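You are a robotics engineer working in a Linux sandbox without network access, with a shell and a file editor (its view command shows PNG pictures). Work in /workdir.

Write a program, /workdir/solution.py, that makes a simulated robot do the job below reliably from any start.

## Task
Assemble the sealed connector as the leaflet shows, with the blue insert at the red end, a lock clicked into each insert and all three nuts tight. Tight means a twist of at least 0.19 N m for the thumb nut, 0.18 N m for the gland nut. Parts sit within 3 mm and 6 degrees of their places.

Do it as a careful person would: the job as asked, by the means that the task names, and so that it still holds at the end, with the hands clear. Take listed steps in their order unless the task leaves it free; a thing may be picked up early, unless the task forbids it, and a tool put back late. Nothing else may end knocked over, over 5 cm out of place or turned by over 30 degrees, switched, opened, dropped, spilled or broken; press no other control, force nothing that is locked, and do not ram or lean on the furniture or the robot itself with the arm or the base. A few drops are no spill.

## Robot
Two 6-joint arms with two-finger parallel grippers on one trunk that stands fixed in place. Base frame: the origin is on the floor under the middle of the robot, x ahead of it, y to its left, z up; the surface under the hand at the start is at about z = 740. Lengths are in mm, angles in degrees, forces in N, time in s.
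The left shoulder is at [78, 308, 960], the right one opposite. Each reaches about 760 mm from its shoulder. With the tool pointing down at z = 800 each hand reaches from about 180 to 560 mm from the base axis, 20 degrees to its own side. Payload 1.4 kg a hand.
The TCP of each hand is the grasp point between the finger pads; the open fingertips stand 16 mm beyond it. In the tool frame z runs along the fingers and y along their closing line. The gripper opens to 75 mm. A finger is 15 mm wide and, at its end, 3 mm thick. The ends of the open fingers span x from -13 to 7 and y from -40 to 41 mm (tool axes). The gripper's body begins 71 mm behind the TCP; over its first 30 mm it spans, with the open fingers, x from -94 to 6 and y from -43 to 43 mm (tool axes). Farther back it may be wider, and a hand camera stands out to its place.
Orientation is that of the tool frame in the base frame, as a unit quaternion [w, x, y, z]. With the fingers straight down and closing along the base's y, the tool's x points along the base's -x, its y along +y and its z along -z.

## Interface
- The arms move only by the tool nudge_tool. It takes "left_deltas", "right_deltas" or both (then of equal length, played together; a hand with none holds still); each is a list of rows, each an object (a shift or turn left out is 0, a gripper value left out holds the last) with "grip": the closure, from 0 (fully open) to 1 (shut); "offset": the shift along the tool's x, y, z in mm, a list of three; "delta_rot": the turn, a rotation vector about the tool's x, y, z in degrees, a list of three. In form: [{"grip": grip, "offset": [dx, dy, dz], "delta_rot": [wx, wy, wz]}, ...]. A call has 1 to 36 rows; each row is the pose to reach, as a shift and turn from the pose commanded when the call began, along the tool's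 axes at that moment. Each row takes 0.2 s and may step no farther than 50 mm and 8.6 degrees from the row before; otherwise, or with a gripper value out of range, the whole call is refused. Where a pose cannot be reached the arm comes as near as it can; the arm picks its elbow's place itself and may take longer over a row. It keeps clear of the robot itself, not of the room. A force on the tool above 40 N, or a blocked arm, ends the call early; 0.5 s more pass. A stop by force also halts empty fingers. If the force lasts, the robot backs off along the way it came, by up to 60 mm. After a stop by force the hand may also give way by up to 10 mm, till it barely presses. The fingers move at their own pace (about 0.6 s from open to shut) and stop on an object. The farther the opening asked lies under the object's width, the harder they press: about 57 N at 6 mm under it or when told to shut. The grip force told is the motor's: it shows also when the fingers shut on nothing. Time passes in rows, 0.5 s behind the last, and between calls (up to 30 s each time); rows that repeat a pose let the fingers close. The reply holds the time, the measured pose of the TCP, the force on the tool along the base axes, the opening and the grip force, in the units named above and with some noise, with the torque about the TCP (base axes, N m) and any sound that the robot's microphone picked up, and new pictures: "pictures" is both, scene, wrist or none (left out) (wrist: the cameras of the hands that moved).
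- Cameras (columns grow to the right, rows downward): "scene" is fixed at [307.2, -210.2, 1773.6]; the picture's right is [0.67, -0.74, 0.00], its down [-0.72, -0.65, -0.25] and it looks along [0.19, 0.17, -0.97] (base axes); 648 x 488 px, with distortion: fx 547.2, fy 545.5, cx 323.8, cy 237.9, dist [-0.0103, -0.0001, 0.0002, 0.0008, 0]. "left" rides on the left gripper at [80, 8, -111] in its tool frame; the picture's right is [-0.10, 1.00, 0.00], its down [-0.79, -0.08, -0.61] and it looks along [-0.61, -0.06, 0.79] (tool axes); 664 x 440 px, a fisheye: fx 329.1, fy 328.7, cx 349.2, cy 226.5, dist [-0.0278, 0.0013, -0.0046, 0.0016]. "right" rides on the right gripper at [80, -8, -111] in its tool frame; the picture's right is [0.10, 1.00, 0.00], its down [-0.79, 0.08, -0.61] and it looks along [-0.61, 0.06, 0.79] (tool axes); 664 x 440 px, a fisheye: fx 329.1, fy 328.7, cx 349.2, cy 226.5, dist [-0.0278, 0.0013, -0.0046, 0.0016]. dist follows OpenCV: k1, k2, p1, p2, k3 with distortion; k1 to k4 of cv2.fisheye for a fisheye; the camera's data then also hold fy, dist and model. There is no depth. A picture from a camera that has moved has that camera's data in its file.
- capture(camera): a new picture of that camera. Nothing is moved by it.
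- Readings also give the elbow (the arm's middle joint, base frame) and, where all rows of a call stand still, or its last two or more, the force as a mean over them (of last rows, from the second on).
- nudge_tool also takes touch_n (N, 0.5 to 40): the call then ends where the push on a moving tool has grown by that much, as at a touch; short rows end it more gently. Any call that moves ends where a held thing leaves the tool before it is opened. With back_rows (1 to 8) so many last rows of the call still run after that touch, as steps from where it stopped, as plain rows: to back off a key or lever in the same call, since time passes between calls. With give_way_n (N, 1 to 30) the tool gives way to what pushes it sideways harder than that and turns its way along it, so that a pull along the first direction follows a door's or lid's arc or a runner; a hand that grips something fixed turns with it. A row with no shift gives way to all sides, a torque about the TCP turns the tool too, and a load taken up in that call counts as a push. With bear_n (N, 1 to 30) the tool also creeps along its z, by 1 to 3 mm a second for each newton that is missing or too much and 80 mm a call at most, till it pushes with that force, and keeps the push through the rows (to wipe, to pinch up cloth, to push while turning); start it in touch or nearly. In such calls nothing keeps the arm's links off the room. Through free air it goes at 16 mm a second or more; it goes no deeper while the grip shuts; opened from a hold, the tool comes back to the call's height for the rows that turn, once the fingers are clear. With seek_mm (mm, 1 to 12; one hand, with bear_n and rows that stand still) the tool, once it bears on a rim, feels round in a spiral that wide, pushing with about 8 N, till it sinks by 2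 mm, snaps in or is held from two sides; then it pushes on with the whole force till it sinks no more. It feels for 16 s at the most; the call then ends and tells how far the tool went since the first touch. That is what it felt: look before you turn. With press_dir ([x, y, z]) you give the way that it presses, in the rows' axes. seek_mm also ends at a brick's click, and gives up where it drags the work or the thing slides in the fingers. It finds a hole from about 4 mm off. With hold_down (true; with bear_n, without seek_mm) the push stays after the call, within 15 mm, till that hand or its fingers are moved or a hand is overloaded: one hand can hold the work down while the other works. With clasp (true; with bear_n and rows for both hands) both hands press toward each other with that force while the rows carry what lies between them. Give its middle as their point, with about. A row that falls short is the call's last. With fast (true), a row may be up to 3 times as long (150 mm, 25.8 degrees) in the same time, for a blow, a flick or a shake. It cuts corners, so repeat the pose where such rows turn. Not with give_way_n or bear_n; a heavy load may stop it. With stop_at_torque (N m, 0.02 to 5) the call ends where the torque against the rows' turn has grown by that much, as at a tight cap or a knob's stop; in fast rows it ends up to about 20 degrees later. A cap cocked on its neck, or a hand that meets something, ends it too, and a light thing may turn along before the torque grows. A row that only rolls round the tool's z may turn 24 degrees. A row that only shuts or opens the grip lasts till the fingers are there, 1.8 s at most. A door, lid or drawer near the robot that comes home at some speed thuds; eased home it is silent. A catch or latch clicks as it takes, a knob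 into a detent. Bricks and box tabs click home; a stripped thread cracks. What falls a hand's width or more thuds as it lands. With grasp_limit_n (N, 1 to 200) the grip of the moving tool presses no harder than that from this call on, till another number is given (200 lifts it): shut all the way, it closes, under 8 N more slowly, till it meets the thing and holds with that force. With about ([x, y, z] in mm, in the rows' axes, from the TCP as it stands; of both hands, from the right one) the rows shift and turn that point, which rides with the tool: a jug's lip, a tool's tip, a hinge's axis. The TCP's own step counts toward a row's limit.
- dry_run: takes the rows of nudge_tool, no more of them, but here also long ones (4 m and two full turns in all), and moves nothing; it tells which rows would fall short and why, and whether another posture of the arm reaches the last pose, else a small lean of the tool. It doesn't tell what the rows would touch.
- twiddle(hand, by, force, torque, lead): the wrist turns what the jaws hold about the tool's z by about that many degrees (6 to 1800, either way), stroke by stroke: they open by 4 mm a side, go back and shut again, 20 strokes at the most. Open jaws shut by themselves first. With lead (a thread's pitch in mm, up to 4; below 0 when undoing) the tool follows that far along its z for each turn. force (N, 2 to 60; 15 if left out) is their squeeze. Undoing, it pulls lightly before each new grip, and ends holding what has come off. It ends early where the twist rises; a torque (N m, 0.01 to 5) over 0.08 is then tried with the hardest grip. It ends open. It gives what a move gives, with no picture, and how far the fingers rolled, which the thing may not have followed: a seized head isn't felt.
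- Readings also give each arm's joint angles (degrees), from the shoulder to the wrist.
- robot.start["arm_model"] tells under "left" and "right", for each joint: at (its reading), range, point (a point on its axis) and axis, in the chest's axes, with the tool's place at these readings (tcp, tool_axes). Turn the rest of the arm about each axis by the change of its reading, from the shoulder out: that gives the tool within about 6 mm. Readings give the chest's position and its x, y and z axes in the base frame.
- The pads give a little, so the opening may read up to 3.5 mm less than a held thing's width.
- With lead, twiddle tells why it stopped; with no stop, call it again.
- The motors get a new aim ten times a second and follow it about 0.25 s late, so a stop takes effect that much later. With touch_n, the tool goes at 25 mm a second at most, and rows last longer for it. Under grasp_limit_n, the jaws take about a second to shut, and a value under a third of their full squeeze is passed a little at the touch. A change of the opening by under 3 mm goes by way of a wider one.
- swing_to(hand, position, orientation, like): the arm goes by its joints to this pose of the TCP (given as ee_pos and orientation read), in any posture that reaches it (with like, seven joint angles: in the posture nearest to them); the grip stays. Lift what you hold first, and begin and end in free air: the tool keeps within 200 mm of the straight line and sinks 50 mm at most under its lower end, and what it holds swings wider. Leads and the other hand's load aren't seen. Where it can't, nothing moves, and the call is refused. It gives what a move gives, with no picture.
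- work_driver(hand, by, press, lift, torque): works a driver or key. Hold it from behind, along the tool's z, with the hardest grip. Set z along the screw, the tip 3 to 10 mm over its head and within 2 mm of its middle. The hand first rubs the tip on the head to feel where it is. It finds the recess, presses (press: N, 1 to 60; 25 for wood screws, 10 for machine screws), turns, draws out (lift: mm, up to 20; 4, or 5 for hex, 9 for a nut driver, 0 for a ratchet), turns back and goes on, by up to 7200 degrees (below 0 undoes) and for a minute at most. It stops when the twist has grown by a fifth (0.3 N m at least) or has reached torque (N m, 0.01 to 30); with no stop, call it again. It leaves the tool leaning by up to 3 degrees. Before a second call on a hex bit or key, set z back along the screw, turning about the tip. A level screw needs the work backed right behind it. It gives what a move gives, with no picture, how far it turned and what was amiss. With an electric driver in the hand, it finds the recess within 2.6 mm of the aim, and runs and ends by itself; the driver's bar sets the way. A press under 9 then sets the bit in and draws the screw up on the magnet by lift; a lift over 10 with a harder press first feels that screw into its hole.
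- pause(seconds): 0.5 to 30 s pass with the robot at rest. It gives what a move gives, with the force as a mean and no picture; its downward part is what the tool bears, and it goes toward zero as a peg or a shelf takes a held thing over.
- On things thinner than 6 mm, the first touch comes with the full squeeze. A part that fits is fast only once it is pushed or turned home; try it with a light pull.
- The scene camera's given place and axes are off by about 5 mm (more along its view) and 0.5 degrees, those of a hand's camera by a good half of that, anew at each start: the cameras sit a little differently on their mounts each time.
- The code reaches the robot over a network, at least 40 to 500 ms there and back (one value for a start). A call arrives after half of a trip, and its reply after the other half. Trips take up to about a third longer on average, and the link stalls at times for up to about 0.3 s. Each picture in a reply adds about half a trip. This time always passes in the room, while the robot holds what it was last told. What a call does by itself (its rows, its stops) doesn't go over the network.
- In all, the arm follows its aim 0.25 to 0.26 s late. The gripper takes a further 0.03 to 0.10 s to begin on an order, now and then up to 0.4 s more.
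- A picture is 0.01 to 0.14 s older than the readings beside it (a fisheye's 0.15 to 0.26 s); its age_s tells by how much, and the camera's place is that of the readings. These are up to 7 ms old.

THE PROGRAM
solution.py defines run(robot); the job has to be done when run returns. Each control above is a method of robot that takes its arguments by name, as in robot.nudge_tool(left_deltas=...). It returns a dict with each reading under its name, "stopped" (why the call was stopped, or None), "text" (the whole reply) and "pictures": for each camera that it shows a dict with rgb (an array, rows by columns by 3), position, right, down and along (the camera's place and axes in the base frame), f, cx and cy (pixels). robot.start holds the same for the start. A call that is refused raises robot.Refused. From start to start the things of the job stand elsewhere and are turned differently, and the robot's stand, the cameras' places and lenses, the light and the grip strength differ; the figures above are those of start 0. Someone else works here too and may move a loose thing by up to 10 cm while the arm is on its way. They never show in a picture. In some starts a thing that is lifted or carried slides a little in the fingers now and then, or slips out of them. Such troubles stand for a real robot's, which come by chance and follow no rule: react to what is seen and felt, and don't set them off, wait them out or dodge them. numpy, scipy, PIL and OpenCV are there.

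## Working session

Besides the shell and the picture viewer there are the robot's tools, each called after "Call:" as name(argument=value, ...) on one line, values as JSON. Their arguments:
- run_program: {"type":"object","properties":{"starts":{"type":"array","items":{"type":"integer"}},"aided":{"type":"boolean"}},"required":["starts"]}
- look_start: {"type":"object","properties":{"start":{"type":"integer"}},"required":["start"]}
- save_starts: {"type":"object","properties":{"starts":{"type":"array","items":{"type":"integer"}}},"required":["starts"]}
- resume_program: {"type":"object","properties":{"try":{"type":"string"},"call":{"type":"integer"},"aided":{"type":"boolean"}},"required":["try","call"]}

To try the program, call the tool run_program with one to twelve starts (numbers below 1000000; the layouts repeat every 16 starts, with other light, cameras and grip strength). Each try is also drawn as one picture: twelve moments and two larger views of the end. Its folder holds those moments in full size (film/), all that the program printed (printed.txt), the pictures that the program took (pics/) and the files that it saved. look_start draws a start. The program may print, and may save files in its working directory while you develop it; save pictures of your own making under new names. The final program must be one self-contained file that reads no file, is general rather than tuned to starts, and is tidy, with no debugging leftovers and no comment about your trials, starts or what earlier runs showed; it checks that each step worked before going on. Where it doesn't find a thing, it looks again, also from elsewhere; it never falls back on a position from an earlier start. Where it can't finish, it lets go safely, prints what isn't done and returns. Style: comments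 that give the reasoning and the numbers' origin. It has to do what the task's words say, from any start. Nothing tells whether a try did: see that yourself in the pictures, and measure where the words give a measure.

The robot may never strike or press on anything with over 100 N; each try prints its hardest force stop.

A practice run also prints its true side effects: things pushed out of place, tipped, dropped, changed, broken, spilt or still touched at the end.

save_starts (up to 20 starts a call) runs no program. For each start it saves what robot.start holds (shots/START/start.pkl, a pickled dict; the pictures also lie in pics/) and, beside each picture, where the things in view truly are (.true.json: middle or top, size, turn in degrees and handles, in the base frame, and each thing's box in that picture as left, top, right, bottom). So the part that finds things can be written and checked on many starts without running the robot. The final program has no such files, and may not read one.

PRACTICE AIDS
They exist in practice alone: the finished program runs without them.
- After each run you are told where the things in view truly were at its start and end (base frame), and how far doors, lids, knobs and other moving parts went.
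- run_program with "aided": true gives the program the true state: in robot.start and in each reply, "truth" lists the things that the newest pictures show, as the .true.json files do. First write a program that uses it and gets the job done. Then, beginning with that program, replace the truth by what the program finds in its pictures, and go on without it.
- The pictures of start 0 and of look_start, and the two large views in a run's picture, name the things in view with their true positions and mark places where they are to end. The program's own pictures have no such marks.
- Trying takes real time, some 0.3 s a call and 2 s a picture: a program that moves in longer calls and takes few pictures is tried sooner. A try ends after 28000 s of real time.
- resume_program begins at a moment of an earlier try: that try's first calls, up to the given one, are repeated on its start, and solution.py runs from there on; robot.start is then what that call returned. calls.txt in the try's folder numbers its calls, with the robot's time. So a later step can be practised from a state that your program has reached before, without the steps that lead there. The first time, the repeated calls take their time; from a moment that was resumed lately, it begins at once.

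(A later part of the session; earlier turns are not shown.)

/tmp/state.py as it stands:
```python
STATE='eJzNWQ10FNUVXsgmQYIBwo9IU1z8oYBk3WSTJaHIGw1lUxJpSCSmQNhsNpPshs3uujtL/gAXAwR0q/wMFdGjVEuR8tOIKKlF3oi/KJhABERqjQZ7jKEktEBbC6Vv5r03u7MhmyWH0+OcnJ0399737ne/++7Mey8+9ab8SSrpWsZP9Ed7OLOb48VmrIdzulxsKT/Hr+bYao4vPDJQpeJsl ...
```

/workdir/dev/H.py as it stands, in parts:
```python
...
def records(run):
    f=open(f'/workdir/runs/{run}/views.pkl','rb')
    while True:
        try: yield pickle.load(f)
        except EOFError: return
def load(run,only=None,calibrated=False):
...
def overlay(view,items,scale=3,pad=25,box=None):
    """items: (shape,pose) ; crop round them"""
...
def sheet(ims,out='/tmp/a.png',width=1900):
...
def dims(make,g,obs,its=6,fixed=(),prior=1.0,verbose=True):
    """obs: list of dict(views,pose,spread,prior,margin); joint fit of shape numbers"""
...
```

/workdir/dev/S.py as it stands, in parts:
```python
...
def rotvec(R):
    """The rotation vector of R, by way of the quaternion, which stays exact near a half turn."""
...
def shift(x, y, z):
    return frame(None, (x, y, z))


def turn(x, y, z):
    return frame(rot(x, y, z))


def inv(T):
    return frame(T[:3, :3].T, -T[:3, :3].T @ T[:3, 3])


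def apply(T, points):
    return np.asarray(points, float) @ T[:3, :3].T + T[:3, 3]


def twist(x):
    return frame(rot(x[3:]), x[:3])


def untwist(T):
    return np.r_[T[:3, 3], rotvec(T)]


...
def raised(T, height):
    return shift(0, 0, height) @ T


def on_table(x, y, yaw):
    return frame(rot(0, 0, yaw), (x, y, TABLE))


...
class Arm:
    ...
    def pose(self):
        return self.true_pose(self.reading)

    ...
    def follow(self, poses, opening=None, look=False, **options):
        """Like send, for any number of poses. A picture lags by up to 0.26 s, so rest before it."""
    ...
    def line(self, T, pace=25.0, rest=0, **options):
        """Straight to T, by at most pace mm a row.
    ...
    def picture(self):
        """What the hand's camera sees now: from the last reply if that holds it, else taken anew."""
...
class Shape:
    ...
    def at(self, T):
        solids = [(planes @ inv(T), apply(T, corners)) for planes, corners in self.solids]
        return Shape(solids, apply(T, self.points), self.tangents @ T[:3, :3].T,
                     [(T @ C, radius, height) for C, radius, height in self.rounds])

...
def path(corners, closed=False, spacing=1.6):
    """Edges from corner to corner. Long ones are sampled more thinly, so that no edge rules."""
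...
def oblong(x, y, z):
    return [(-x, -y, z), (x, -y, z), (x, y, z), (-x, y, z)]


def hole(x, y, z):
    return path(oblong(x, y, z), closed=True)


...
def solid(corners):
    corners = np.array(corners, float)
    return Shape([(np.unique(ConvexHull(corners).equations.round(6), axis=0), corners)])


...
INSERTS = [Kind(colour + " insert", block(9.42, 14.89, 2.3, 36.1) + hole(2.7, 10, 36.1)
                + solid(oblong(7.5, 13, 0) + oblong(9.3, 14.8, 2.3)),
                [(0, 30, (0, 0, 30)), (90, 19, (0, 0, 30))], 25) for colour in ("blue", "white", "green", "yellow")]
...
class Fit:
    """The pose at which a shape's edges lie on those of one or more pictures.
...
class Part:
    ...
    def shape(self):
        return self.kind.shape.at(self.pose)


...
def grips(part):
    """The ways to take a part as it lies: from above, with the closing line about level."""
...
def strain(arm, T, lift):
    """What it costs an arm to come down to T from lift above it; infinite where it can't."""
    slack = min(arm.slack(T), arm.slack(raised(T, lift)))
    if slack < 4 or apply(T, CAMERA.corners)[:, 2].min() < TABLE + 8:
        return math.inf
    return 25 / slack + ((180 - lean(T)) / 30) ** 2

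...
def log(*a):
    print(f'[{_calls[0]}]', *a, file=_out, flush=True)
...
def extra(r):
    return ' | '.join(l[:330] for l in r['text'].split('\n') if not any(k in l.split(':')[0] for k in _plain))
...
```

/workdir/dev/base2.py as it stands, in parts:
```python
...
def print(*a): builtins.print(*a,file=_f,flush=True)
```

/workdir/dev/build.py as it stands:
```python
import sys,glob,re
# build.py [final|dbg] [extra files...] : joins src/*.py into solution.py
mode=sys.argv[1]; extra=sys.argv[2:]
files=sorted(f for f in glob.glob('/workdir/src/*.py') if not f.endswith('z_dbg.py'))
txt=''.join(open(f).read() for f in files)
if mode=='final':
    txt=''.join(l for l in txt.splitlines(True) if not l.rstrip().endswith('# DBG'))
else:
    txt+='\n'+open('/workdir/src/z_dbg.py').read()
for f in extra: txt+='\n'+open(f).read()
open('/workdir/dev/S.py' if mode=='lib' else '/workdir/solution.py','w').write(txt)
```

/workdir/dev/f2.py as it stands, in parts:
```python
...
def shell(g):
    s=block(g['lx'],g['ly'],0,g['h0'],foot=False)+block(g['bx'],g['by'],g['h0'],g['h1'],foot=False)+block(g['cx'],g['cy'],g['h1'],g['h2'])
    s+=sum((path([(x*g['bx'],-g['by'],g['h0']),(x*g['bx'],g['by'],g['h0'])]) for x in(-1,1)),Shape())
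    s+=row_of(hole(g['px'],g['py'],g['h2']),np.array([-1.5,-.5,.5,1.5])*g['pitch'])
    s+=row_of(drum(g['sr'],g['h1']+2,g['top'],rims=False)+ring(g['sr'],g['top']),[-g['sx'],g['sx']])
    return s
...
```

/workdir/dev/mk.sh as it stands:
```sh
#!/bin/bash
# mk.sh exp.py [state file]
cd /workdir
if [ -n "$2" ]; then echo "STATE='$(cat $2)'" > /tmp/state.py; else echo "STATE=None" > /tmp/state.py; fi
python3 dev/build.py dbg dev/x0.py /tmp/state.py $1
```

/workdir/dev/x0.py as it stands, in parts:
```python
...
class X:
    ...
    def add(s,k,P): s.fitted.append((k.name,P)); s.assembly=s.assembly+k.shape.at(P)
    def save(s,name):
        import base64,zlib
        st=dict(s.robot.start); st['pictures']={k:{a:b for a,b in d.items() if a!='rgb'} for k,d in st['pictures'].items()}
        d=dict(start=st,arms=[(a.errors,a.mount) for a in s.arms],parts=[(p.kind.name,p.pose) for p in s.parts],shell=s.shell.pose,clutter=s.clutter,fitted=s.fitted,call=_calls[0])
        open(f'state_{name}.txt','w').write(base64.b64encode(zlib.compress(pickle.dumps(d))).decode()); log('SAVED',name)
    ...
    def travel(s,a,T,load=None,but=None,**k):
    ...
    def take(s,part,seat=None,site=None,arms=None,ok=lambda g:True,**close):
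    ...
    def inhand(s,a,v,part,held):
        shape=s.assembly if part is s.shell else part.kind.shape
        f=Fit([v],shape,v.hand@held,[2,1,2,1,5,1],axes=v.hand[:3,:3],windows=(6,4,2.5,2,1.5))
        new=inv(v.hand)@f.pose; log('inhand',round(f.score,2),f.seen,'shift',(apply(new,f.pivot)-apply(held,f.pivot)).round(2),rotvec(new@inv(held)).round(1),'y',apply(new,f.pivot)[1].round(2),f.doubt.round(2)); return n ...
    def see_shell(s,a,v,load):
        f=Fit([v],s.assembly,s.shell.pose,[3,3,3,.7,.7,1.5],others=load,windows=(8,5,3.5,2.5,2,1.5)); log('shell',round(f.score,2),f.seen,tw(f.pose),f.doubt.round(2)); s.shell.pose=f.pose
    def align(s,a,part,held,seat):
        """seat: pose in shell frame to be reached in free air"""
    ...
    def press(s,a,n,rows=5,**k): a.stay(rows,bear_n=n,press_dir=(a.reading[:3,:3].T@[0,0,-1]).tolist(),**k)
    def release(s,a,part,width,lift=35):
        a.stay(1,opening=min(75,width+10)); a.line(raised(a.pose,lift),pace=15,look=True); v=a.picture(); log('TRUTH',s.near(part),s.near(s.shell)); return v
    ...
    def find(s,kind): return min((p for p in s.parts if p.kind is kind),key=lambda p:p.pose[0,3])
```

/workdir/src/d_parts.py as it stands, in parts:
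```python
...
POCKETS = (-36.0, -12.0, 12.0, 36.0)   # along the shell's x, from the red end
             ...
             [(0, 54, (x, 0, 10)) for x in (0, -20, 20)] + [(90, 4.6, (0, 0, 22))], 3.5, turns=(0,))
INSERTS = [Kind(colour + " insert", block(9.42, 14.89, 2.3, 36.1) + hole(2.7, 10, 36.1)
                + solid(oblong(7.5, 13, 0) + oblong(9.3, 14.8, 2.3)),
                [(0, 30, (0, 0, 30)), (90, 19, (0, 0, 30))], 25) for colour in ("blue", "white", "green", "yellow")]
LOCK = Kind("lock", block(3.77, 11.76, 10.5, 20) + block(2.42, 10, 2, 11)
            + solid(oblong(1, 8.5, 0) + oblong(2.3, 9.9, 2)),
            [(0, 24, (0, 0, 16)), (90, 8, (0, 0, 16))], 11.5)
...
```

View /tmp/a.png

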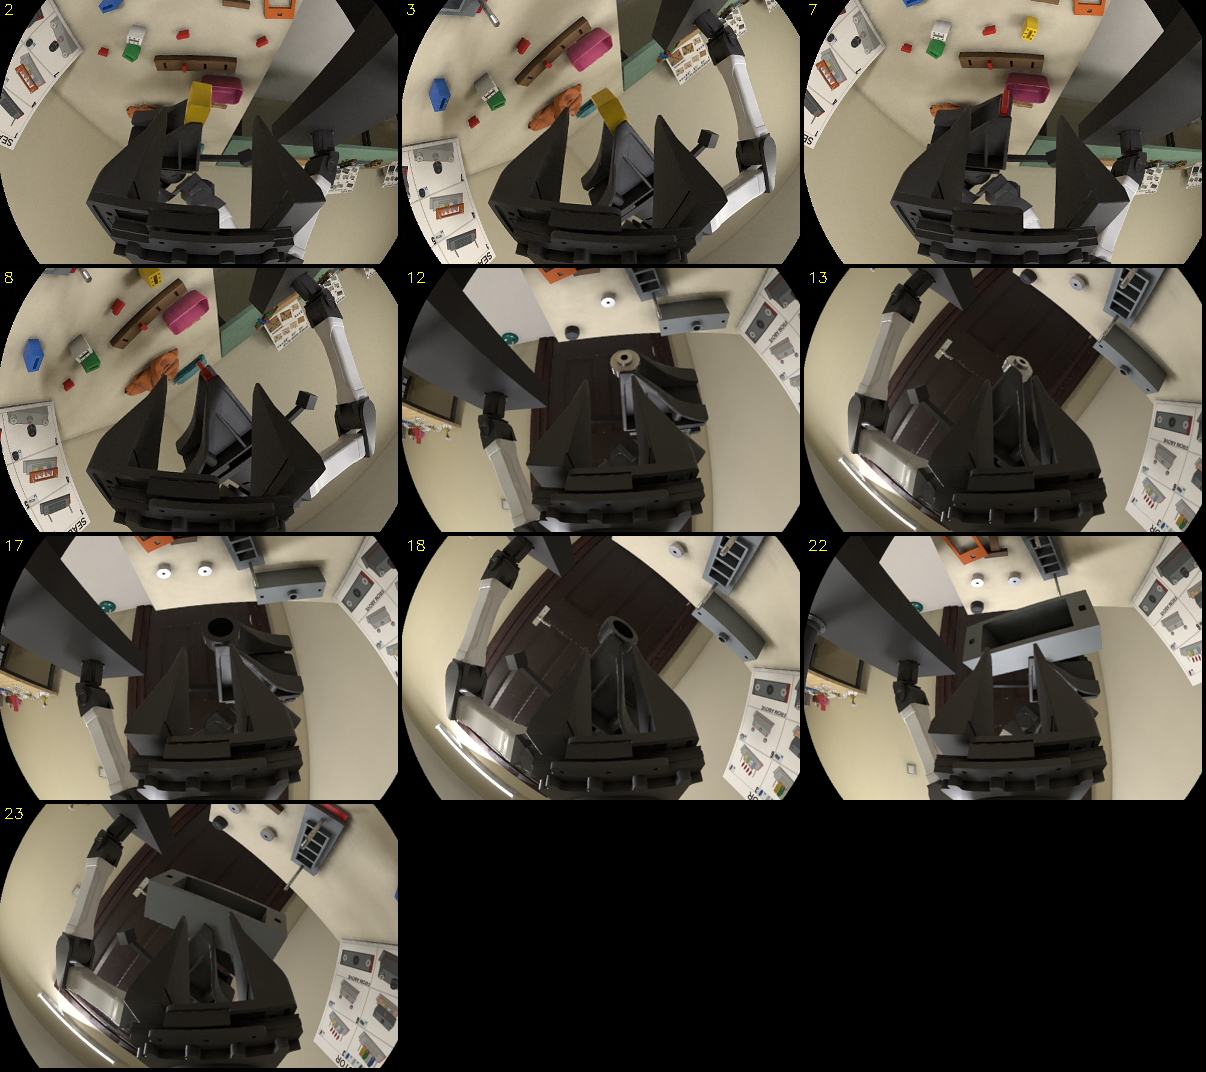

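```bash
cd /workdir/dev && python3 - <<'E'
from H import *
R=list(records('009_start7')); ims=[]
for i,(x,y),h,s in ((2,(333,172),40,5),(3,(343,180),40,5),(7,(336,172),26,7),(8,(340,175),26,7),(12,(370,155),32,6),(13,(357,168),32,6),(17,(365,165),38,5),(18,(360,165),38,5),(22,(385,160),120,2)):
    im=cv2.imdecode(R[i]['data']['rgb'],1)[y-h:y+h,x-h:x+h,::-1]
    im=(255*(im/255.)**.6).astype(np.uint8)
    ims.append(cv2.resize(im,None,fx=s,fy=s,interpolation=cv2.INTER_CUBIC))
ims[-1]=ims[-1][80:400]
sheet(ims,width=1600)
E
python3 - <<'E'
from H import *
for r in pickle.load(open('../runs/009_start7/stiff.pkl','rb')):
    print(r['kind'][:6],r['dz'],(r['reading'][:3,3]-r['aim'][:3,3]).round(1),rotvec(r['reading']@inv(r['aim'])).round(1),r['force'],r['torque'])
E
```

```text
yellow 8 [0.1 0.3 0.3] [-0. -0.  0.] [0.   0.08 0.4 ] [-0.02, 0.03, 0.0]
yellow 12 [-0.5 -0.4  3.3] [ 0.   0.1 -0.1] [-0.17  0.77  7.2 ] [0.03, 0.07, -0.02]
yellow 16 [-0.3  0.1  6.3] [ 0.   0.1 -0.1] [-1.55  1.31 14.17] [0.04, 0.07, 0.03]
yellow 20 [-0.4  0.2  9.3] [0.1 0.2 0. ] [-1.83  1.54 23.08] [0.01, 0.1, 0.03]
yellow 24 [-2.1  1.  11.5] [ 0.3  0.5 -0.1] [-1.56  1.16 29.93] [0.03, 0.13, 0.02]
yellow 28 [-3.5  1.4 12.2] [ 0.5  0.9 -0.2] [-1.95  1.59 32.21] [0.01, 0.09, -0.02]
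yellow 20 [-0.5 -0.5  9.3] [ 0.   0.1 -0.1] [-0.57  0.85 23.77] [0.03, 0.12, 0.0]
yellow 12 [ 0.2 -0.6  3. ] [ 0.  -0.  -0.1] [ 0.42 -0.04  8.28] [0.03, 0.1, -0.03]
yellow 8 [ 1.1 -0.2  0.1] [-0.  -0.1  0. ] [0.08 0.01 0.09] [-0.04, 0.05, 0.02]
lock 8 [-0.  -2.5  0.4] [ 0.1  0.2 -0.1] [0.05 0.84 0.33] [-0.01, 0.04, -0.06]
lock 12 [ 0.1 -2.1  1.8] [ 0.2  0.3 -0. ] [-0.77  0.76  6.84] [-0.02, -0.01, -0.02]
lock 16 [ 0.1 -1.7  4.8] [ 0.3  0.5 -0. ] [-0.83  0.73 18.88] [-0.03, -0.05, -0.03]
lock 20 [-0.9 -0.9  7.6] [ 0.7  0.7 -0.1] [-0.56  0.48 29.49] [-0.06, -0.07, 0.0]
lock 24 [-3.7  1.1  8.5] [ 1.1  1.3 -0.1] [-0.72  0.41 32.64] [-0.07, -0.07, -0.02]
lock 28 [0. 0. 0.] [0. 0. 0.] [ 0.5 -0.6 16.8] [-0.02, -0.05, -0.04]
lock 20 [-3.7  2.6  4.2] [0.7 1.1 0.1] [-0.15 -0.44 33.67] [-0.07, -0.09, 0.01]
lock 12 [-0.2 -0.5  0.6] [0.1 0.3 0.1] [ 0.89 -1.18 21.62] [-0.06, -0.03, 0.02]
lock 8 [-0.1 -0.5 -2.5] [-0.1  0.1 -0. ] [ 1.13 -1.24 10.72] [0.01, -0.05, 0.03]
thumb  8 [1.1 0.5 0.2] [ 0. -0. -0.] [0.04 0.09 1.93] [0.01, 0.02, 0.04]
thumb  12 [0.6 0.4 3.6] [-0.   0.1  0. ] [-0.8  -0.41 13.54] [0.06, -0.1, -0.01]
thumb  16 [ 0.3 -0.   6.9] [-0.3  0.4 -0.1] [-0.2   0.73 24.91] [0.1, -0.09, 0.0]
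thumb  20 [-1.2 -1.2  8.4] [-0.7  0.9 -0.2] [-1.34  0.29 29.77] [0.14, -0.14, 0.0]
thumb  24 [-3.4 -2.6 10.8] [-1.   1.4 -0.2] [-1.36 -0.33 36.35] [0.13, -0.16, 0.01]
thumb  28 [0. 0. 0.] [0. 0. 0.] [ 0.5  1.3 18.1] [0.15, -0.06, 0.0]
thumb  20 [0. 0. 0.] [0. 0. 0.] [ 1.12  1.22 40.34] [0.12, -0.13, 0.06]
thumb  12 [-2.8 -1.   2.6] [-0.6  0.5 -0. ] [-0.01  0.46 25.38] [0.14, 0.0, 0.0]
thumb  8 [-1.4 -1.  -0.6] [-0.4  0.4 -0. ] [ 1.11  0.87 15.07] [0.08, -0.06, 0.01]
gland  8 [-1.6  0.3  0.4] [0.  0.5 0.1] [-0.65 -0.51  1.83] [0.01, 0.0, -0.02]
gland  12 [-2.   0.1  3.6] [0.1 0.9 0.2] [ 0.74 -1.61 16.46] [0.02, 0.12, 0.02]
gland  16 [-5.  0.  6.] [0.3 1.8 0.2] [ 1.62 -2.24 28.98] [-0.2, 0.17, 0.0]
gland  20 [-7.  -0.2  8.1] [0.2 2.3 0.2] [ 1.85 -2.57 32.83] [-0.26, 0.04, 0.02]
gland  24 [0. 0. 0.] [0. 0. 0.] [ 1.4 -1.  17.7] [-0.07, -0.31, 0.01]
gland  28 [0. 0. 0.] [0. 0. 0.] [ 1.7 -1.  14.5] [-0.09, -0.21, -0.03]
gland  20 [0. 0. 0.] [0. 0. 0.] [-0.2 -1.2 10.8] [0.01, -0.16, -0.03]
gland  12 [-10.3  -0.9   3.2] [0.4 2.6 0.1] [-1.09 -1.79 23.44] [-0.02, -0.26, -0.01]
gland  8 [-9.8 -0.1 -0.1] [0.4 2.5 0.2] [-1.08 -1.5   9.6 ] [0.04, -0.09, -0.03]
hood 8 [-0.   0.7  1.3] [-0.   0.1  0. ] [-1.75 -0.2  -0.84] [-0.02, -0.04, 0.02]
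hood 12 [0.6 0.6 4. ] [-0.  0.  0.] [-0.39  0.18  4.87] [-0.25, 0.24, 0.0]
hood 16 [0.4 0.8 7.3] [0.1 0.  0. ] [-3.11 -0.29  8.68] [-0.22, 0.01, -0.05]
hood 20 [ 0.5  0.2 10.2] [-0. -0. -0.] [-3.03  0.49 15.52] [-0.41, -0.01, -0.06]
hood 24 [ 0.8  0.1 13.3] [-0.3 -0.  -0.1] [-5.27  0.43 19.76] [-0.5, 0.04, -0.06]
hood 28 [ 0.5  0.  16.6] [-0.3 -0.  -0.1] [-5.62 -0.06 24.86] [-0.27, -0.14, -0.02]
hood 20 [ 1.5  0.4 10.4] [-0.3 -0.1 -0.1] [-3.2   0.31 14.25] [-0.26, 0.16, -0.04]
hood 12 [2.2 0.2 3.8] [-0.2 -0.4 -0. ] [-0.02  0.74  3.26] [-0.23, 0.31, -0.01]
hood 8 [ 1.8 -0.2  1.2] [-0.2 -0.1 -0. ] [-1.77 -0.16 -1.73] [-0.03, -0.02, -0.03]
```

View /tmp/a.png

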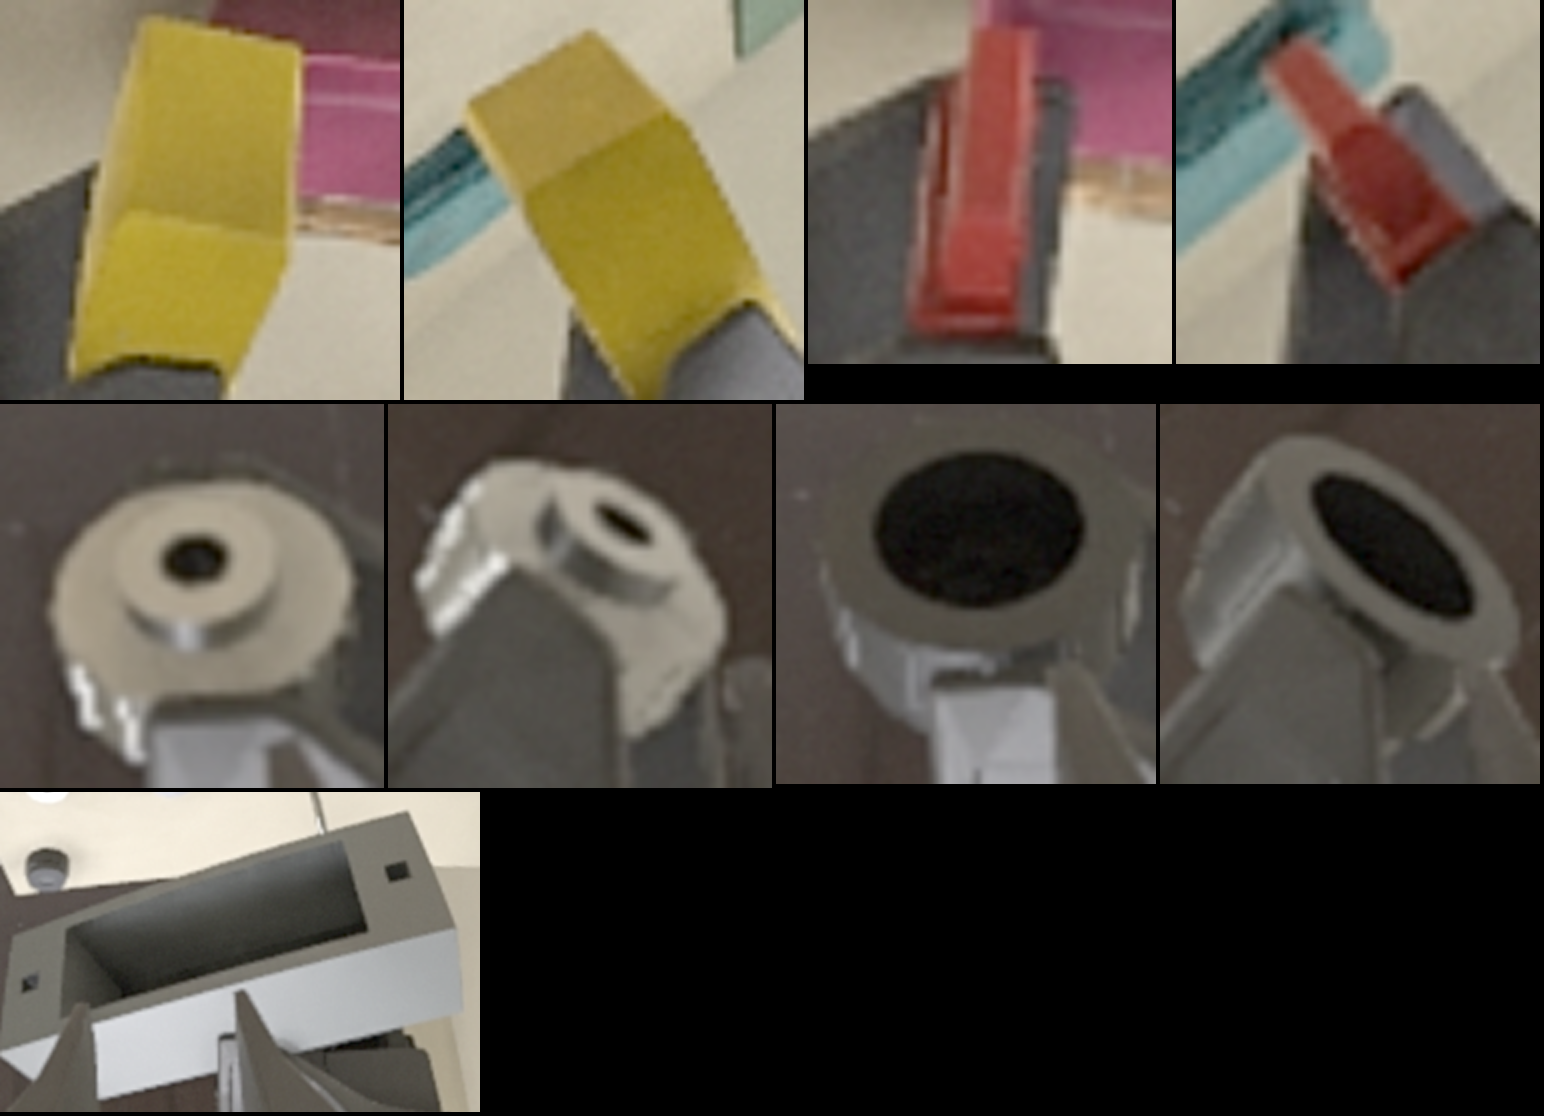

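```bash
cd /workdir && cat >> dev/x0.py <<'E'
    def put(s,p,site,**k):
        a,held,t=s.take(p,site=site,**k); site=site@turn(0,0,t)
        s.travel(a,raised(site,8)@inv(held),load=p.kind.shape.at(held),but=p); a.line(raised(site,8)@inv(held)); a.line(raised(site,-2)@inv(held),pace=3)
        p.pose=site; s.release(a,p,a.opening)
    def measure(s,a,p,held):
        v=a.picture(); held=s.inhand(a,v,p,held); s.see_shell(a,v,p.kind.shape.at(v.hand@held)); return held,untwist(inv(s.shell.pose)@v.hand@held)
E
cat > dev/x3.py <<'E'
def run(robot):
    x=X(robot,STATE); p=x.find(INSERTS[3]); a=x.R
    x.put(p,on_table(340,-205,-70))
    a,held,t=x.take(p,shift(36,0,6),arms=[a],ok=lambda g:g.width==30 and g.pitch==0)
    held=x.align(a,p,held,shift(36,0,29)@turn(0,0,t)); x.save('held'); log('HELD',held.tolist(),t)
    for o in [(0,0),(1,0),(-1,0),(0,1),(0,-1),(2,0),(-2,0),(0,2),(0,-2),(.5,.5),(-.5,-.5),(1.5,0),(-1.5,0),(0,1.5),(0,-1.5),(0,0)]:
        G=shift(36+o[0],o[1],27.5)@turn(0,0,t)
        a.line(x.shell.pose@raised(G,2)@inv(held),pace=5,rest=1); a.line(x.shell.pose@G@inv(held),rest=2); a.line(x.shell.pose@G@inv(held),rest=1,look=True)
        held,e0=x.measure(a,p,held); T=a.pose
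        a.follow([raised(T,-z) for z in(1,2,3,4,5,6,6)],look=True); F=a.force
        held,e1=x.measure(a,p,held)
        log('TRIAL',o,(e0[:5]-[36,0,26,0,0]).round(1),'->',(e1[:5]-[36,0,26,0,0]).round(1),F.round(1))
        a.follow([raised(T,z) for z in(-3,0,3)])
    G=shift(36,0,28)@turn(0,0,t)
    for o in [(2,0),(-2,1),(0,-2),(1,1)]:
        a.line(x.shell.pose@shift(*o,0)@G@inv(held),rest=2); a.line(x.shell.pose@shift(*o,0)@G@inv(held),rest=1,look=True)
        held,e0=x.measure(a,p,held); T=a.pose
        x.press(a,10,3,seek_mm=4,look=True); held,e1=x.measure(a,p,held)
        log('SEEK',o,(e0[:5]-[36,0,26,0,0]).round(1),'->',(e1[:5]-[36,0,26,0,0]).round(1),a.force.round(1),extra(a.reply))
        a.line(raised(a.pose,25),pace=5)
E
dev/mk.sh dev/x3.py runs/007_start7/state_shell.txt
```

```text
(no output)
```

Call:
resume_program(try="007_start7", call=22, aided=true)

```text
start 7: the program ran to its end; ended at 314 s after 118 calls; force stops 0; side effects: yellow insert is still touched; picture: runs/010_start7/film.png
truly, at the start (base frame, mm): connector shell middle [480.0, -15.0, 780.0], turned -90.0 degrees; blue contact insert middle [559.0, 34.0, 758.0], turned -78.0 degrees; white contact insert middle [531.0, 121.0, 758.0], turned 69.0 degrees; green contact insert middle [554.0, 172.0, 758.0], turned 38.0 degrees; yellow contact insert middle [368.0, 108.0, 758.0], turned -13.0 degrees; gasket middle [294.0, -8.0, 749.0], turned 107.0 degrees; connector hood middle [553.0, -192.0, 768.0], turned -168.0 degrees; insert lock middle [290.0, 124.0, 750.0], turned 140.0 degrees; insert lock middle [440.0, 128.0, 750.0], turned 110.0 degrees; insert lock middle [440.0, 222.0, 757.0], turned 3.0 degrees; insert lock middle [630.0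, 175.0, 750.0], turned -122.0 degrees; thumb nut middle [381.0, -155.0, 747.0], turned -85.0 degrees; thumb nut middle [305.0, -144.0, 747.0], turned -140.0 degrees; gland nut middle [291.0, -241.0, 749.0], turned 149.0 degrees; gasket rest middle [353.0, -15.0, 746.0], turned -90.0 degrees; clothes peg middle [350.0, 430.0, 745.0], turned -10.0 degrees
truly, at the end (base frame, mm): connector shell middle [443.0, -76.0, 780.0], turned -70.0 degrees; blue contact insert middle [559.0, 34.0, 758.0], turned -78.0 degrees; white contact insert middle [531.0, 121.0, 758.0], turned 69.0 degrees; green contact insert middle [554.0, 172.0, 758.0], turned 38.0 degrees; yellow contact insert middle [458.0, -119.0, 800.0], turned -70.0 degrees; gasket middle [294.0, -8.0, 749.0], turned 107.0 degrees; connector hood middle [553.0, -192.0, 768.0], turned -168.0 degrees; insert lock middle [290.0, 124.0, 750.0], turned 140.0 degrees; insert lock middle [440.0, 128.0, 750.0], turned 110.0 degrees; insert lock middle [440.0, 222.0, 757.0], turned 3.0 degrees; insert lock middle [630.0, 175.0, 750.0], turned -122.0 degrees; thumb nut middle [381.0, -155.0, 747.0], turned -85.0 degrees; thumb nut middle [305.0, -144.0, 747.0], turned -140.0 degrees; gland nut middle [291.0, -241.0, 749.0], turned 149.0 degrees; gasket rest middle [353.0, -15.0, 746.0], turned -90.0 degrees; clothes peg middle [350.0, 430.0, 745.0], turned -10.0 degrees
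```

```bash
cd /workdir && grep -E "TAKE|TRIAL|SEEK|SAVED|sound|click" runs/010_start7/out.txt | cut -c1-260
```

```text
[22] TAKE yellow insert right 2.3 15 19 0
[33] TAKE yellow insert right 1.8 0 30 0
[44] SAVED held
[48] TRIAL (0, 0) [-0.4  0.1  1.1 -0.3 -0.1] -> [-0.6  0.4 -0.2 -0.4 -0.2] [ 0.7 -0.3  6.8]
[53] TRIAL (1, 0) [0.6 0.3 1.2 0.2 0.1] -> [ 0.5  1.1  0.3  0.3 -0.2] [ 1.1 -0.5  8. ]
[58] TRIAL (-1, 0) [-0.5  0.3  0.5 -0.   0.2] -> [-0.7  0.6  0.3 -0.   0.3] [-0.8 -1.2  7.7]
[63] TRIAL (0, 1) [0.2 0.7 0.4 0.  0.2] -> [ 0.1  0.7  0.5  0.3 -0.1] [-0.  -1.   8.2]
[68] TRIAL (0, -1) [ 0.5 -1.9  0.2 -0.   0.2] -> [ 0.5 -1.7  0.   0.2  0.2] [-1.8 -1.4  7.7]
[73] TRIAL (2, 0) [ 1.7 -1.2 -0.1  0.   0.1] -> [ 1.5 -0.9 -0.1 -0.4  0.3] [ 0.5 -0.8  9.1]
[78] TRIAL (-2, 0) [-1.7  0.4  2.2  0.  -0.2] -> [-2.1  0.2  0.4 -0.2 -0.4] [ 0.8 -0.4  5.7]
[83] TRIAL (0, 2) [-1.4  1.8  0.8  0.1 -0. ] -> [-1.5  1.8  0.4  0.1  0. ] [ 0.9 -0.9 10.6]
[88] TRIAL (0, -2) [-1.5 -2.8  0.2  0.3  0.4] -> [-1.7 -2.6  0.4  0.5  0.7] [ 1.2 -0.8 11.4]
[93] TRIAL (0.5, 0.5) [ 1.5  0.5  0.3  0.1 -0.3] -> [ 1.2  0.6  0.2 -0.1 -0.5] [ 0.4 -0.8  9.8]
[98] TRIAL (-0.5, -0.5) [-0.7 -1.5  0.1  0.   0.3] -> [-0.9 -0.9 -0.1  0.1  0.5] [ 0.6 -0.7 10.5]
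[103] TRIAL (1.5, 0) [ 1.4 -1.  -0.4  0.1 -0.1] -> [ 1.  -0.8 -0.1  0.2 -0.5] [ 1.  -1.  10.4]
[108] TRIAL (-1.5, 0) [-2.  -0.3  0.4  0.2  0.2] -> [-2.2 -0.2  0.1  0.5  0.9] [ 1.2 -0.3 11.3]
[113] TRIAL (0, 1.5) [-0.4  1.1  0.3 -0.2 -0.1] -> [-0.6  1.2  0.  -0.3 -0.1] [ 1.  -0.4  9.5]
[118] TRIAL (0, -1.5) [ 0.3 -0.7  1.6  0.4 -0.1] -> [-0.2 -0.4 -0.5  0.4  0.2] [ 0.7 -0.6  7.4]
[123] TRIAL (0, 0) [ 0.1 -0.   0.5 -0.3 -0.3] -> [-0.1 -0.2 -0.6 -0.3  0. ] [ 1.2 -0.4 10.4]
[127] SEEK (2, 0) [ 0.7 -0.2  2.2 -0.1 -0.2] -> [-1.2 -0.4  0.5  0.3  2.8] [-0.2 -0.6  8.3] the right tool went since the first touch: [0.0, -0.2, 0.3]
[131] SEEK (-2, 1) [ 2.7  0.8  0.2 -0.4 -1. ] -> [1.6 1.7 0.6 0.5 1. ] [-0.  -0.8  8.5] the right tool went since the first touch: [0.5, -0.3, 0.0]
[135] SEEK (0, -2) [ 1.2 -2.9  0.4 -0.4 -0.2] -> [ 0.1 -1.5  0.6  1.4  2.4] [ 0.1 -0.6  8.5] the right tool went since the first touch: [0.3, -0.6, 0.2]
[139] SEEK (1, 1) [ 1.6  1.4  1.  -0.2 -0.1] -> [0.7 2.3 0.9 0.7 1. ] [-0.1 -0.8  8.5] the right tool went since the first touch: [0.6, -0.4, 0.1]
```

```bash
cd /workdir/dev && cat > k4.py <<'E'
from H import *
def ins(g):
    b=oblong(g['bx'],g['by'],g['c']);t=oblong(g['x'],g['y'],36)
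    s=solid(b+t)+path(b,True)+path(t,True)+hole(g['sx'],g['sy'],36)
    for p,q in zip(b,t): s+=path([p,q],spacing=1.57)
    return s
ims=[]
for run,i,pitch in (('008_start7',1,35),('008_start7',17,30),('008_start7',25,20),('009_start7',1,10)):
    robot,arms,views=load(run,only=[i],calibrated=True); v=views[i]
    G=[g for g in grips(Part(INSERTS[0],on_table(0,0,0))) if g.pitch==pitch and g.width==30][0]
    P=v.hand@inv(G.pose)
    g=dict(x=9.42,y=14.89,bx=9.42,by=14.89,c=2.3,sx=2.7,sy=10)
    f=Fit([v],ins(g),P,[3,3,3,2,2,2],windows=(8,5,3,2))
    o=dict(views=[v],pose=f.pose,prior=f.pose,spread=[3,3,3,.5,.5,.5])
    dims(ins,g,[o],fixed=('x','y','bx'),prior=.05,verbose=False); print(run,i,{k:round(x,2) for k,x in g.items()},o['score'])
    ims.append(overlay(v,[(ins(g),o['pose'])],scale=4,pad=8))
sheet(ims)
E
python3 k4.py; python3 - <<'E'
import cv2,glob
print(glob.glob('/workdir/start0/*'), glob.glob('/workdir/pics/*')[:5])
E
```

```text
008_start7 1 {'x': 9.42, 'y': 14.89, 'bx': 9.42, 'by': 14.67, 'c': 2.9, 'sx': 0.01, 'sy': 10.0} 0.8742955032984416
008_start7 17 {'x': 9.42, 'y': 14.89, 'bx': 9.42, 'by': 14.19, 'c': 2.72, 'sx': 3.24, 'sy': 10.0} 0.853448275862069
008_start7 25 {'x': 9.42, 'y': 14.89, 'bx': 9.42, 'by': 14.67, 'c': 2.69, 'sx': 0.05, 'sy': 10.0} 0.8272727272727273
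009_start7 1 {'x': 9.42, 'y': 14.89, 'bx': 9.42, 'by': 14.78, 'c': 2.78, 'sx': 2.66, 'sy': 10.0} 0.9385964912280702
['/workdir/start0/pics'] []
```

View /tmp/a.png

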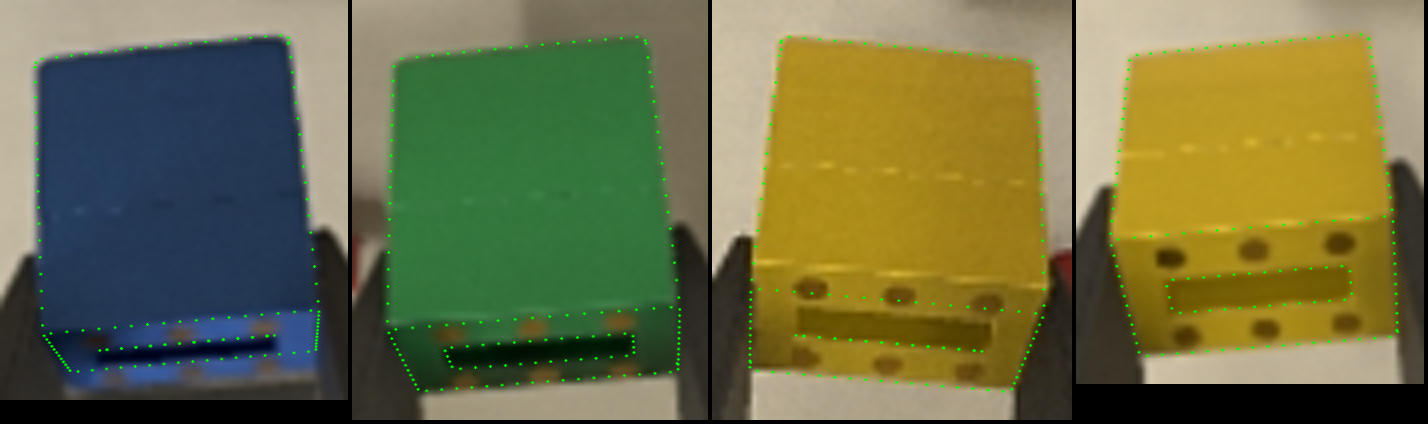

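```bash
cd /workdir && grep HELD runs/010_start7/out.txt | cut -d' ' -f3- > /tmp/held.txt; cat /tmp/held.txt | cut -c1-100; cat >> dev/x0.py <<'E'
def corner_path(hx,hy,sx,sy,ty,tx,m,o,dips):
    """poses of the peg in the hole's frame (origin at rim)"""
    c=np.array([sx*hx,sy*hy,0.]); s=np.array([sx,sy,0.])
    def P(off,z,k): return shift(*(c+s*off+[0,0,z]))@turn(-sy*tx*k,sx*ty*k,0)@shift(*-c)
    return P
E
cat > dev/x4.py <<E
HELD,TT=eval('''$(sed 's/\]\] /]], /' /tmp/held.txt)''')
E
cat >> dev/x4.py <<'E'
def run(robot):
    x=X(robot,STATE); p=x.find(INSERTS[3]); a=x.R; held=np.array(HELD); t=turn(0,0,TT)
    P=corner_path(9.4,14.9,1,1,14,9,0,0,0); hole=shift(36,0,26)
    H=lambda Q:x.shell.pose@hole@Q@t@inv(held)
    def show(tag):
        nonlocal held
        held,e=x.measure(a,p,held); log('ST',tag,(e[:5]-[36,0,26,0,0]).round(1),a.force.round(1),x.shell.pose[:2,3].round(1),extra(a.reply))
    a.line(H(P(-2.5,3,1)),rest=1); a.line(H(P(-2.5,3,1)),look=True); show('above')
    a.line(H(P(-2.5,2,1)))
    a.follow([H(P(-2.5,z,1)) for z in(0,-2,-4,-6)],look=True); show('down')
    a.follow([H(P(o,-7,1)) for o in(-1.5,0,1.5,2.5)],look=True); show('slid')
    a.follow([H(P(2.5,-7-2*(1-k),k)) for k in(.8,.6,.4)],look=True); show('half')
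    a.follow([H(P(2,-9-2*(1-k),k)) for k in(.2,0,0)],look=True); show('upright')
    a.follow([H(P(o,z,0)) for o,z in((1,-12),(0,-13),(0,-14))],look=True); show('in')
    for z in(-17,-20,-23,-26):
        a.follow([H(P(0,z,0))],look=True); show(z)
        if a.force[2]>12: break
    for side in((2.5,0),(-2.5,0),(0,2.5)):
        a.line(H(P(0,-7,0)),pace=3); base=x.shell.pose.copy()
        for z in(-6,-4,-3,-2,-1.3,-.6,0,.7):
            a.follow([base@hole@shift(*side,z)@t@inv(held)],look=True); show((side,z))
        a.line(H(P(-2.5,3,1)),rest=1); a.line(H(P(-2.5,2,1)))
        a.follow([H(P(-2.5,z,1)) for z in(0,-2,-4,-6)]+[H(P(o,-7,1)) for o in(-1.5,0,1.5,2.5)]+[H(P(2.5,-7-2*(1-k),k)) for k in(.8,.6,.4)]+[H(P(2,-9-2*(1-k),k)) for k in(.2,0,0)]+[H(P(o,z,0)) for o,z in((1,-12),(0,-13),(0,-14))],look=True); show('again')
    x.release(a,p,30)
E
dev/mk.sh dev/x4.py runs/010_start7/state_held.txt; grep -c . runs/010_start7/calls.txt; sed -n 43,45p runs/010_start7/calls.txt
```

```text
[[-0.9999735039757608, -0.00024671117086598167, -0.007275333671855103, 1.9923670377666554], [-0.0002
140
43 90.4 s nudge_tool
44 91.8 s nudge_tool
45 93.0 s nudge_tool
```

Call:
resume_program(try="010_start7", call=44, aided=true)

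```text
start 7: the program ran to its end; ended at 174 s after 50 calls; force stops 0; side effects: none; picture: runs/011_start7/film.png
truly, at the start (base frame, mm): connector shell middle [480.0, -15.0, 780.0], turned -90.0 degrees; blue contact insert middle [559.0, 34.0, 758.0], turned -78.0 degrees; white contact insert middle [531.0, 121.0, 758.0], turned 69.0 degrees; green contact insert middle [554.0, 172.0, 758.0], turned 38.0 degrees; yellow contact insert middle [368.0, 108.0, 758.0], turned -13.0 degrees; gasket middle [294.0, -8.0, 749.0], turned 107.0 degrees; connector hood middle [553.0, -192.0, 768.0], turned -168.0 degrees; insert lock middle [290.0, 124.0, 750.0], turned 140.0 degrees; insert lock middle [440.0, 128.0, 750.0], turned 110.0 degrees; insert lock middle [440.0, 222.0, 757.0], turned 3.0 degrees; insert lock middle [630.0, 175.0, 750.0], turned -122.0 degrees; thumb nut middle [381.0, -155.0, 747.0], turned -85.0 degrees; thumb nut middle [305.0, -144.0, 747.0], turned -140.0 degrees; gland nut middle [291.0, -241.0, 749.0], turned 149.0 degrees; gasket rest middle [353.0, -15.0, 746.0], turned -90.0 degrees; clothes peg middle [350.0, 430.0, 745.0], turned -10.0 degrees
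truly, at the end (base frame, mm): connector shell middle [447.0, -78.0, 780.0], turned -71.0 degrees; blue contact insert middle [559.0, 34.0, 758.0], turned -78.0 degrees; white contact insert middle [531.0, 121.0, 758.0], turned 69.0 degrees; green contact insert middle [554.0, 172.0, 758.0], turned 38.0 degrees; yellow contact insert middle [459.0, -112.0, 764.0], turned -71.0 degrees; gasket middle [294.0, -8.0, 749.0], turned 107.0 degrees; connector hood middle [553.0, -192.0, 768.0], turned -168.0 degrees; insert lock middle [290.0, 124.0, 750.0], turned 140.0 degrees; insert lock middle [440.0, 128.0, 750.0], turned 110.0 degrees; insert lock middle [440.0, 222.0, 757.0], turned 3.0 degrees; insert lock middle [630.0, 175.0, 750.0], turned -122.0 degrees; thumb nut middle [381.0, -155.0, 747.0], turned -85.0 degrees; thumb nut middle [305.0, -144.0, 747.0], turned -140.0 degrees; gland nut middle [291.0, -241.0, 749.0], turned 149.0 degrees; gasket rest middle [353.0, -15.0, 746.0], turned -90.0 degrees; clothes peg middle [350.0, 430.0, 745.0], turned -10.0 degrees
```

```bash
cd /workdir && grep -E "ST|TRUTH" runs/011_start7/out.txt | cut -c1-260
```

```text
[46] ST above [-1.6 -0.6  9.1 -8.4 12.2] [-1.6 -0.8 -0.7] [443.9 -76.1] 
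[48] ST down [-5.2 -2.7  1.4 -9.1 13.9] [0.4 0.5 2. ] [443.8 -76. ] 
[49] ST slid [ -1.7  -0.7  -0.8 -10.8  18.3] [-1.9  0.4  0.3] [443.1 -75.1] 
[50] ST half [ 0.1 -0.2 -5.7 -4.6  5.7] [ 1.5  0.6 -0.2] [443.7 -74. ] 
[51] ST upright [ -2.   -0.6 -10.4  -1.5   3.6] [ 0.6  0.6 -0.6] [444.3 -73.6] 
[52] ST in [  0.9  -0.3 -13.7  -0.2  -3.2] [ 1.1  0.2 -0.8] [443.6 -72.6] 
[53] ST -17 [  0.6  -0.7 -15.2  -0.9  -0.5] [ 0.1 -0.7  0.2] [443.8 -72.8] 
[54] ST -20 [  2.5  -1.  -19.7  -0.9  -2.6] [ 0.1 -0.7  0.9] [443.8 -72.8] 
[55] ST -23 [  1.8  -0.6 -20.   -0.2  -0.3] [ 0.6 -0.5  6.3] [443.6 -72.9] 
[56] ST -26 [  2.   -0.8 -20.5  -0.4  -0. ] [-0.8 -1.9  9.7] [443.4 -72.4] 
[58] ST ((2.5, 0), -6) [  1.9  -0.8 -19.6  -0.7  -0.8] [ 1.1  0.9 -4.2] [443.6 -72.3] 
[59] ST ((2.5, 0), -4) [  1.8  -0.7 -19.1  -0.5  -0.7] [-0.6  0.5 -4.6] [443.3 -72.4] 
[60] ST ((2.5, 0), -3) [  1.5  -0.2 -18.6   0.3  -0.4] [ 1.2 -0.1 -4.5] [443.2 -73.5] 
[61] ST ((2.5, 0), -2) [  1.2   0.1 -18.    0.8   0. ] [ 0.2  0.8 -4.4] [444.1 -74. ] 
[62] ST ((2.5, 0), -1.3) [  1.1   0.2 -17.8   1.1   0.3] [-1.1  0.  -2.5] [444.2 -74.9] 
[63] ST ((2.5, 0), -0.6) [  0.7   0.3 -17.3   1.3   0.8] [-0.7 -0.8 -3.1] [443.4 -75.2] 
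[64] ST ((2.5, 0), 0) [  0.6   0.5 -17.1   1.5   1.2] [-1.6 -0.5 -3.2] [444.4 -76.1] 
[65] ST ((2.5, 0), 0.7) [  0.4   0.3 -16.7   1.3   1.7] [ 0.3  0.2 -3. ] [443.2 -76. ] 
[68] ST again [ -0.8  -0.2 -14.3   0.2   3.3] [ 1.3 -0.6 -3.3] [440.4 -74.3] 
[70] ST ((-2.5, 0), -6) [-3.   0.3 -2.4  1.   1.3] [-0.8  0.4 -3. ] [440.5 -73.7] 
[71] ST ((-2.5, 0), -4) [-2.1  0.4  0.8  1.   2. ] [ 1.1  0.5 -3.1] [440.5 -73.7] 
[72] ST ((-2.5, 0), -3) [-2.   0.1  1.4  2.   2.7] [ 0.9  0.8 -3.3] [439.3 -75.1] 
[73] ST ((-2.5, 0), -2) [-2.2  0.1  1.4  2.   3.5] [ 1.3  0.9 -3.9] [439.4 -75.7] 
[74] ST ((-2.5, 0), -1.3) [-2.3 -0.   1.8  2.1  3.9] [-0.9  0.  -3.2] [439.7 -75.9] 
[75] ST ((-2.5, 0), -0.6) [-2.3 -0.   1.7  2.   4. ] [-1.1 -0.5 -4. ] [440.1 -75.5] 
[76] ST ((-2.5, 0), 0) [-2.4  0.   2.1  2.   4. ] [-0.3 -1.1 -2. ] [441.2 -75.6] 
[77] ST ((-2.5, 0), 0.7) [-2.7  0.   2.9  2.2  5.2] [-0.7 -0.4 -4.3] [441.3 -75.9] 
[80] ST again [-4.5 -1.4 -2.3 -0.1 -1.2] [ 2.7 -0.4  7.2] [441.9 -77.3] 
[82] ST ((0, 2.5), -6) [-4.6 -1.3 -1.1 -1.1 -0.7] [-0.9 -1.1  7.9] [443.5 -78.1] 
[83] ST ((0, 2.5), -4) [-4.7 -4.4 -0.  -4.  -1.8] [-0.2 -0.4  4.6] [447.1 -75.8] 
[84] ST ((0, 2.5), -3) [-4.7 -4.4 -0.2 -4.5 -2.7] [0.4 0.7 4.5] [447.  -74.9] 
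[85] ST ((0, 2.5), -2) [-4.7 -4.3  0.2 -5.2 -3.1] [-1.9 -0.2  3.9] [447.6 -75.9] 
[86] ST ((0, 2.5), -1.3) [-4.7 -4.3  0.6 -5.4 -3.8] [ 0.9 -0.2  4. ] [447.4 -74.7] 
[87] ST ((0, 2.5), -0.6) [-4.7 -4.4  1.2 -5.4 -4.4] [0.1 1.  2. ] [447.3 -74.8] 
[88] ST ((0, 2.5), 0) [-2.9 -3.6  1.7 -5.6 -5.3] [-0.7  0.1  0.6] [446.9 -73.7] 
[89] ST ((0, 2.5), 0.7) [-2.7 -3.7  2.1 -5.3 -5.9] [-0.9  0.3 -0.9] [446.6 -73.3] 
[92] ST again [  0.4  -0.3 -13.6   0.   -1.9] [ 1.6  0.3 -0.9] [446.7 -71.9] 
[94] TRUTH {'name': 'yellow contact insert', 'centre': [459.0, -112.0, 764.0], 'size': [19.0, 30.0, 36.0], 'yaw': -71.0, 'tilt': 0, 'foot_top_z': [746.0, 782.0]} {'name': 'connector shell', 'centre': [447.0, -78.0, 780.0], 'size': [176.0, 56.0, 81.0], 'yaw': -
```

```bash
cd /workdir && sed -i 's/block(9.42, 14.89, 2.3, 36.1)/block(9.42, 14.89, 2.6, 36.1)/; s/oblong(9.3, 14.8, 2.3)/oblong(9.3, 14.8, 2.6)/' src/d_parts.py && cat >> dev/x0.py <<'E'
def plug(x,p,hole,hx,hy,ty,tx,mx,my,depth,force):
    seat=raised(hole,-depth)
    a,held,t=x.take(p,seat,ok=lambda g:g.width>=24 and abs(g.pitch)<=45); t=turn(0,0,t)
    H=lambda Q:x.shell.pose@hole@Q@t@inv(held)
    def mk(sx,sy):
        c=np.array([sx*hx,sy*hy,0.])
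        return lambda ox,oy,z,k: shift(*(c+[sx*ox,sy*oy,z]))@turn(-sy*tx*k,sx*ty*k,0)@shift(*-c)
    opts=[(strain(a,H(mk(sx,sy)(0,0,0,1)),25),sx,sy) for sx in((1,) if hx>5 else (1,-1)) for sy in(1,-1)]; c,sx,sy=min(opts); P=mk(sx,sy); log('corner',opts)
    def show(tag,new=False):
        nonlocal held
        h,e=x.measure(a,p,held); Q=inv(hole)@twist(e)@inv(t); log('ST',tag,(apply(Q,[sx*hx,sy*hy,0])-[sx*hx,sy*hy,0]).round(1),rotvec(Q).round(1),a.force.round(1),x.shell.pose[:2,3].round(1),extra(a.reply))
        if new: held=h
    x.travel(a,raised(H(P(-mx,-my,2,1)),18),load=p.kind.shape.at(held),but=p,look=True); show('high',True)
    for i in range(2): a.line(H(P(-mx,-my,2.5,1)),pace=8,rest=1,look=True); show('above',True)
    a.line(H(P(-mx,-my,1.5,1)))
    a.follow([H(P(-mx,-my,z,1)) for z in(0,-2,-4,-6)],look=True); show('down')
    a.follow([H(P(-mx+(mx+2.5)*u,-my+(my+2.5)*u,-7,1)) for u in(.25,.5,.75,1)],look=True); show('slid')
    a.follow([H(P(2.5,2.5,-7-2*(1-k),k)) for k in(.8,.6,.4)]+[H(P(2,2,-9-2*(1-k),k)) for k in(.2,0,0)]+[H(P(o,o,z,0)) for o,z in((1,-11),(0,-11))],look=True); show('in')
    z=-11
    while a.force[2]<force and z>-50:
        z-=3; a.follow([H(P(0,0,z,0))]*2); log('PUSH',z,untwist(inv(x.shell.pose@hole)@a.pose@held@inv(t))[:5].round(1),a.force.round(1),extra(a.reply))
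    a.follow([H(P(0,0,-depth-1,0))]*2)
    x.release(a,p,a.opening,30); x.parts.remove(p); x.add(p.kind,seat)
E
cat > dev/x5.py <<'E'
def run(robot):
    x=X(robot,STATE)
    for k,px in zip(INSERTS,POCKETS): plug(x,x.find(k),shift(px,0,26),9.4,14.9,14,9,2.5,2.5,20,8)
    x.save('ins')
    for px in POCKETS:
        try: plug(x,x.find(LOCK),shift(px,0,42),2.4,10,18,14,2.2,2.5,10.5,22)
        except Setback as e: log('ST fail',e)
    x.save('locks')
E
dev/mk.sh dev/x5.py runs/007_start7/state_shell.txt
cat > dev/lg.sh <<'E'
#!/bin/bash
# lg.sh run pattern
grep -E "$2" /workdir/runs/$1*/out.txt | sed -E "s/'press_dir': \[[^]]*\]//; s/'size': [^]]*\], //g; s/'name': //g; s/'centre': //g; s/'foot_top_z': //g; s/  +/ /g; s/\[ /[/g" | cut -c1-${3:-220}
E
chmod +x dev/lg.sh
```

```text
(no output)
```

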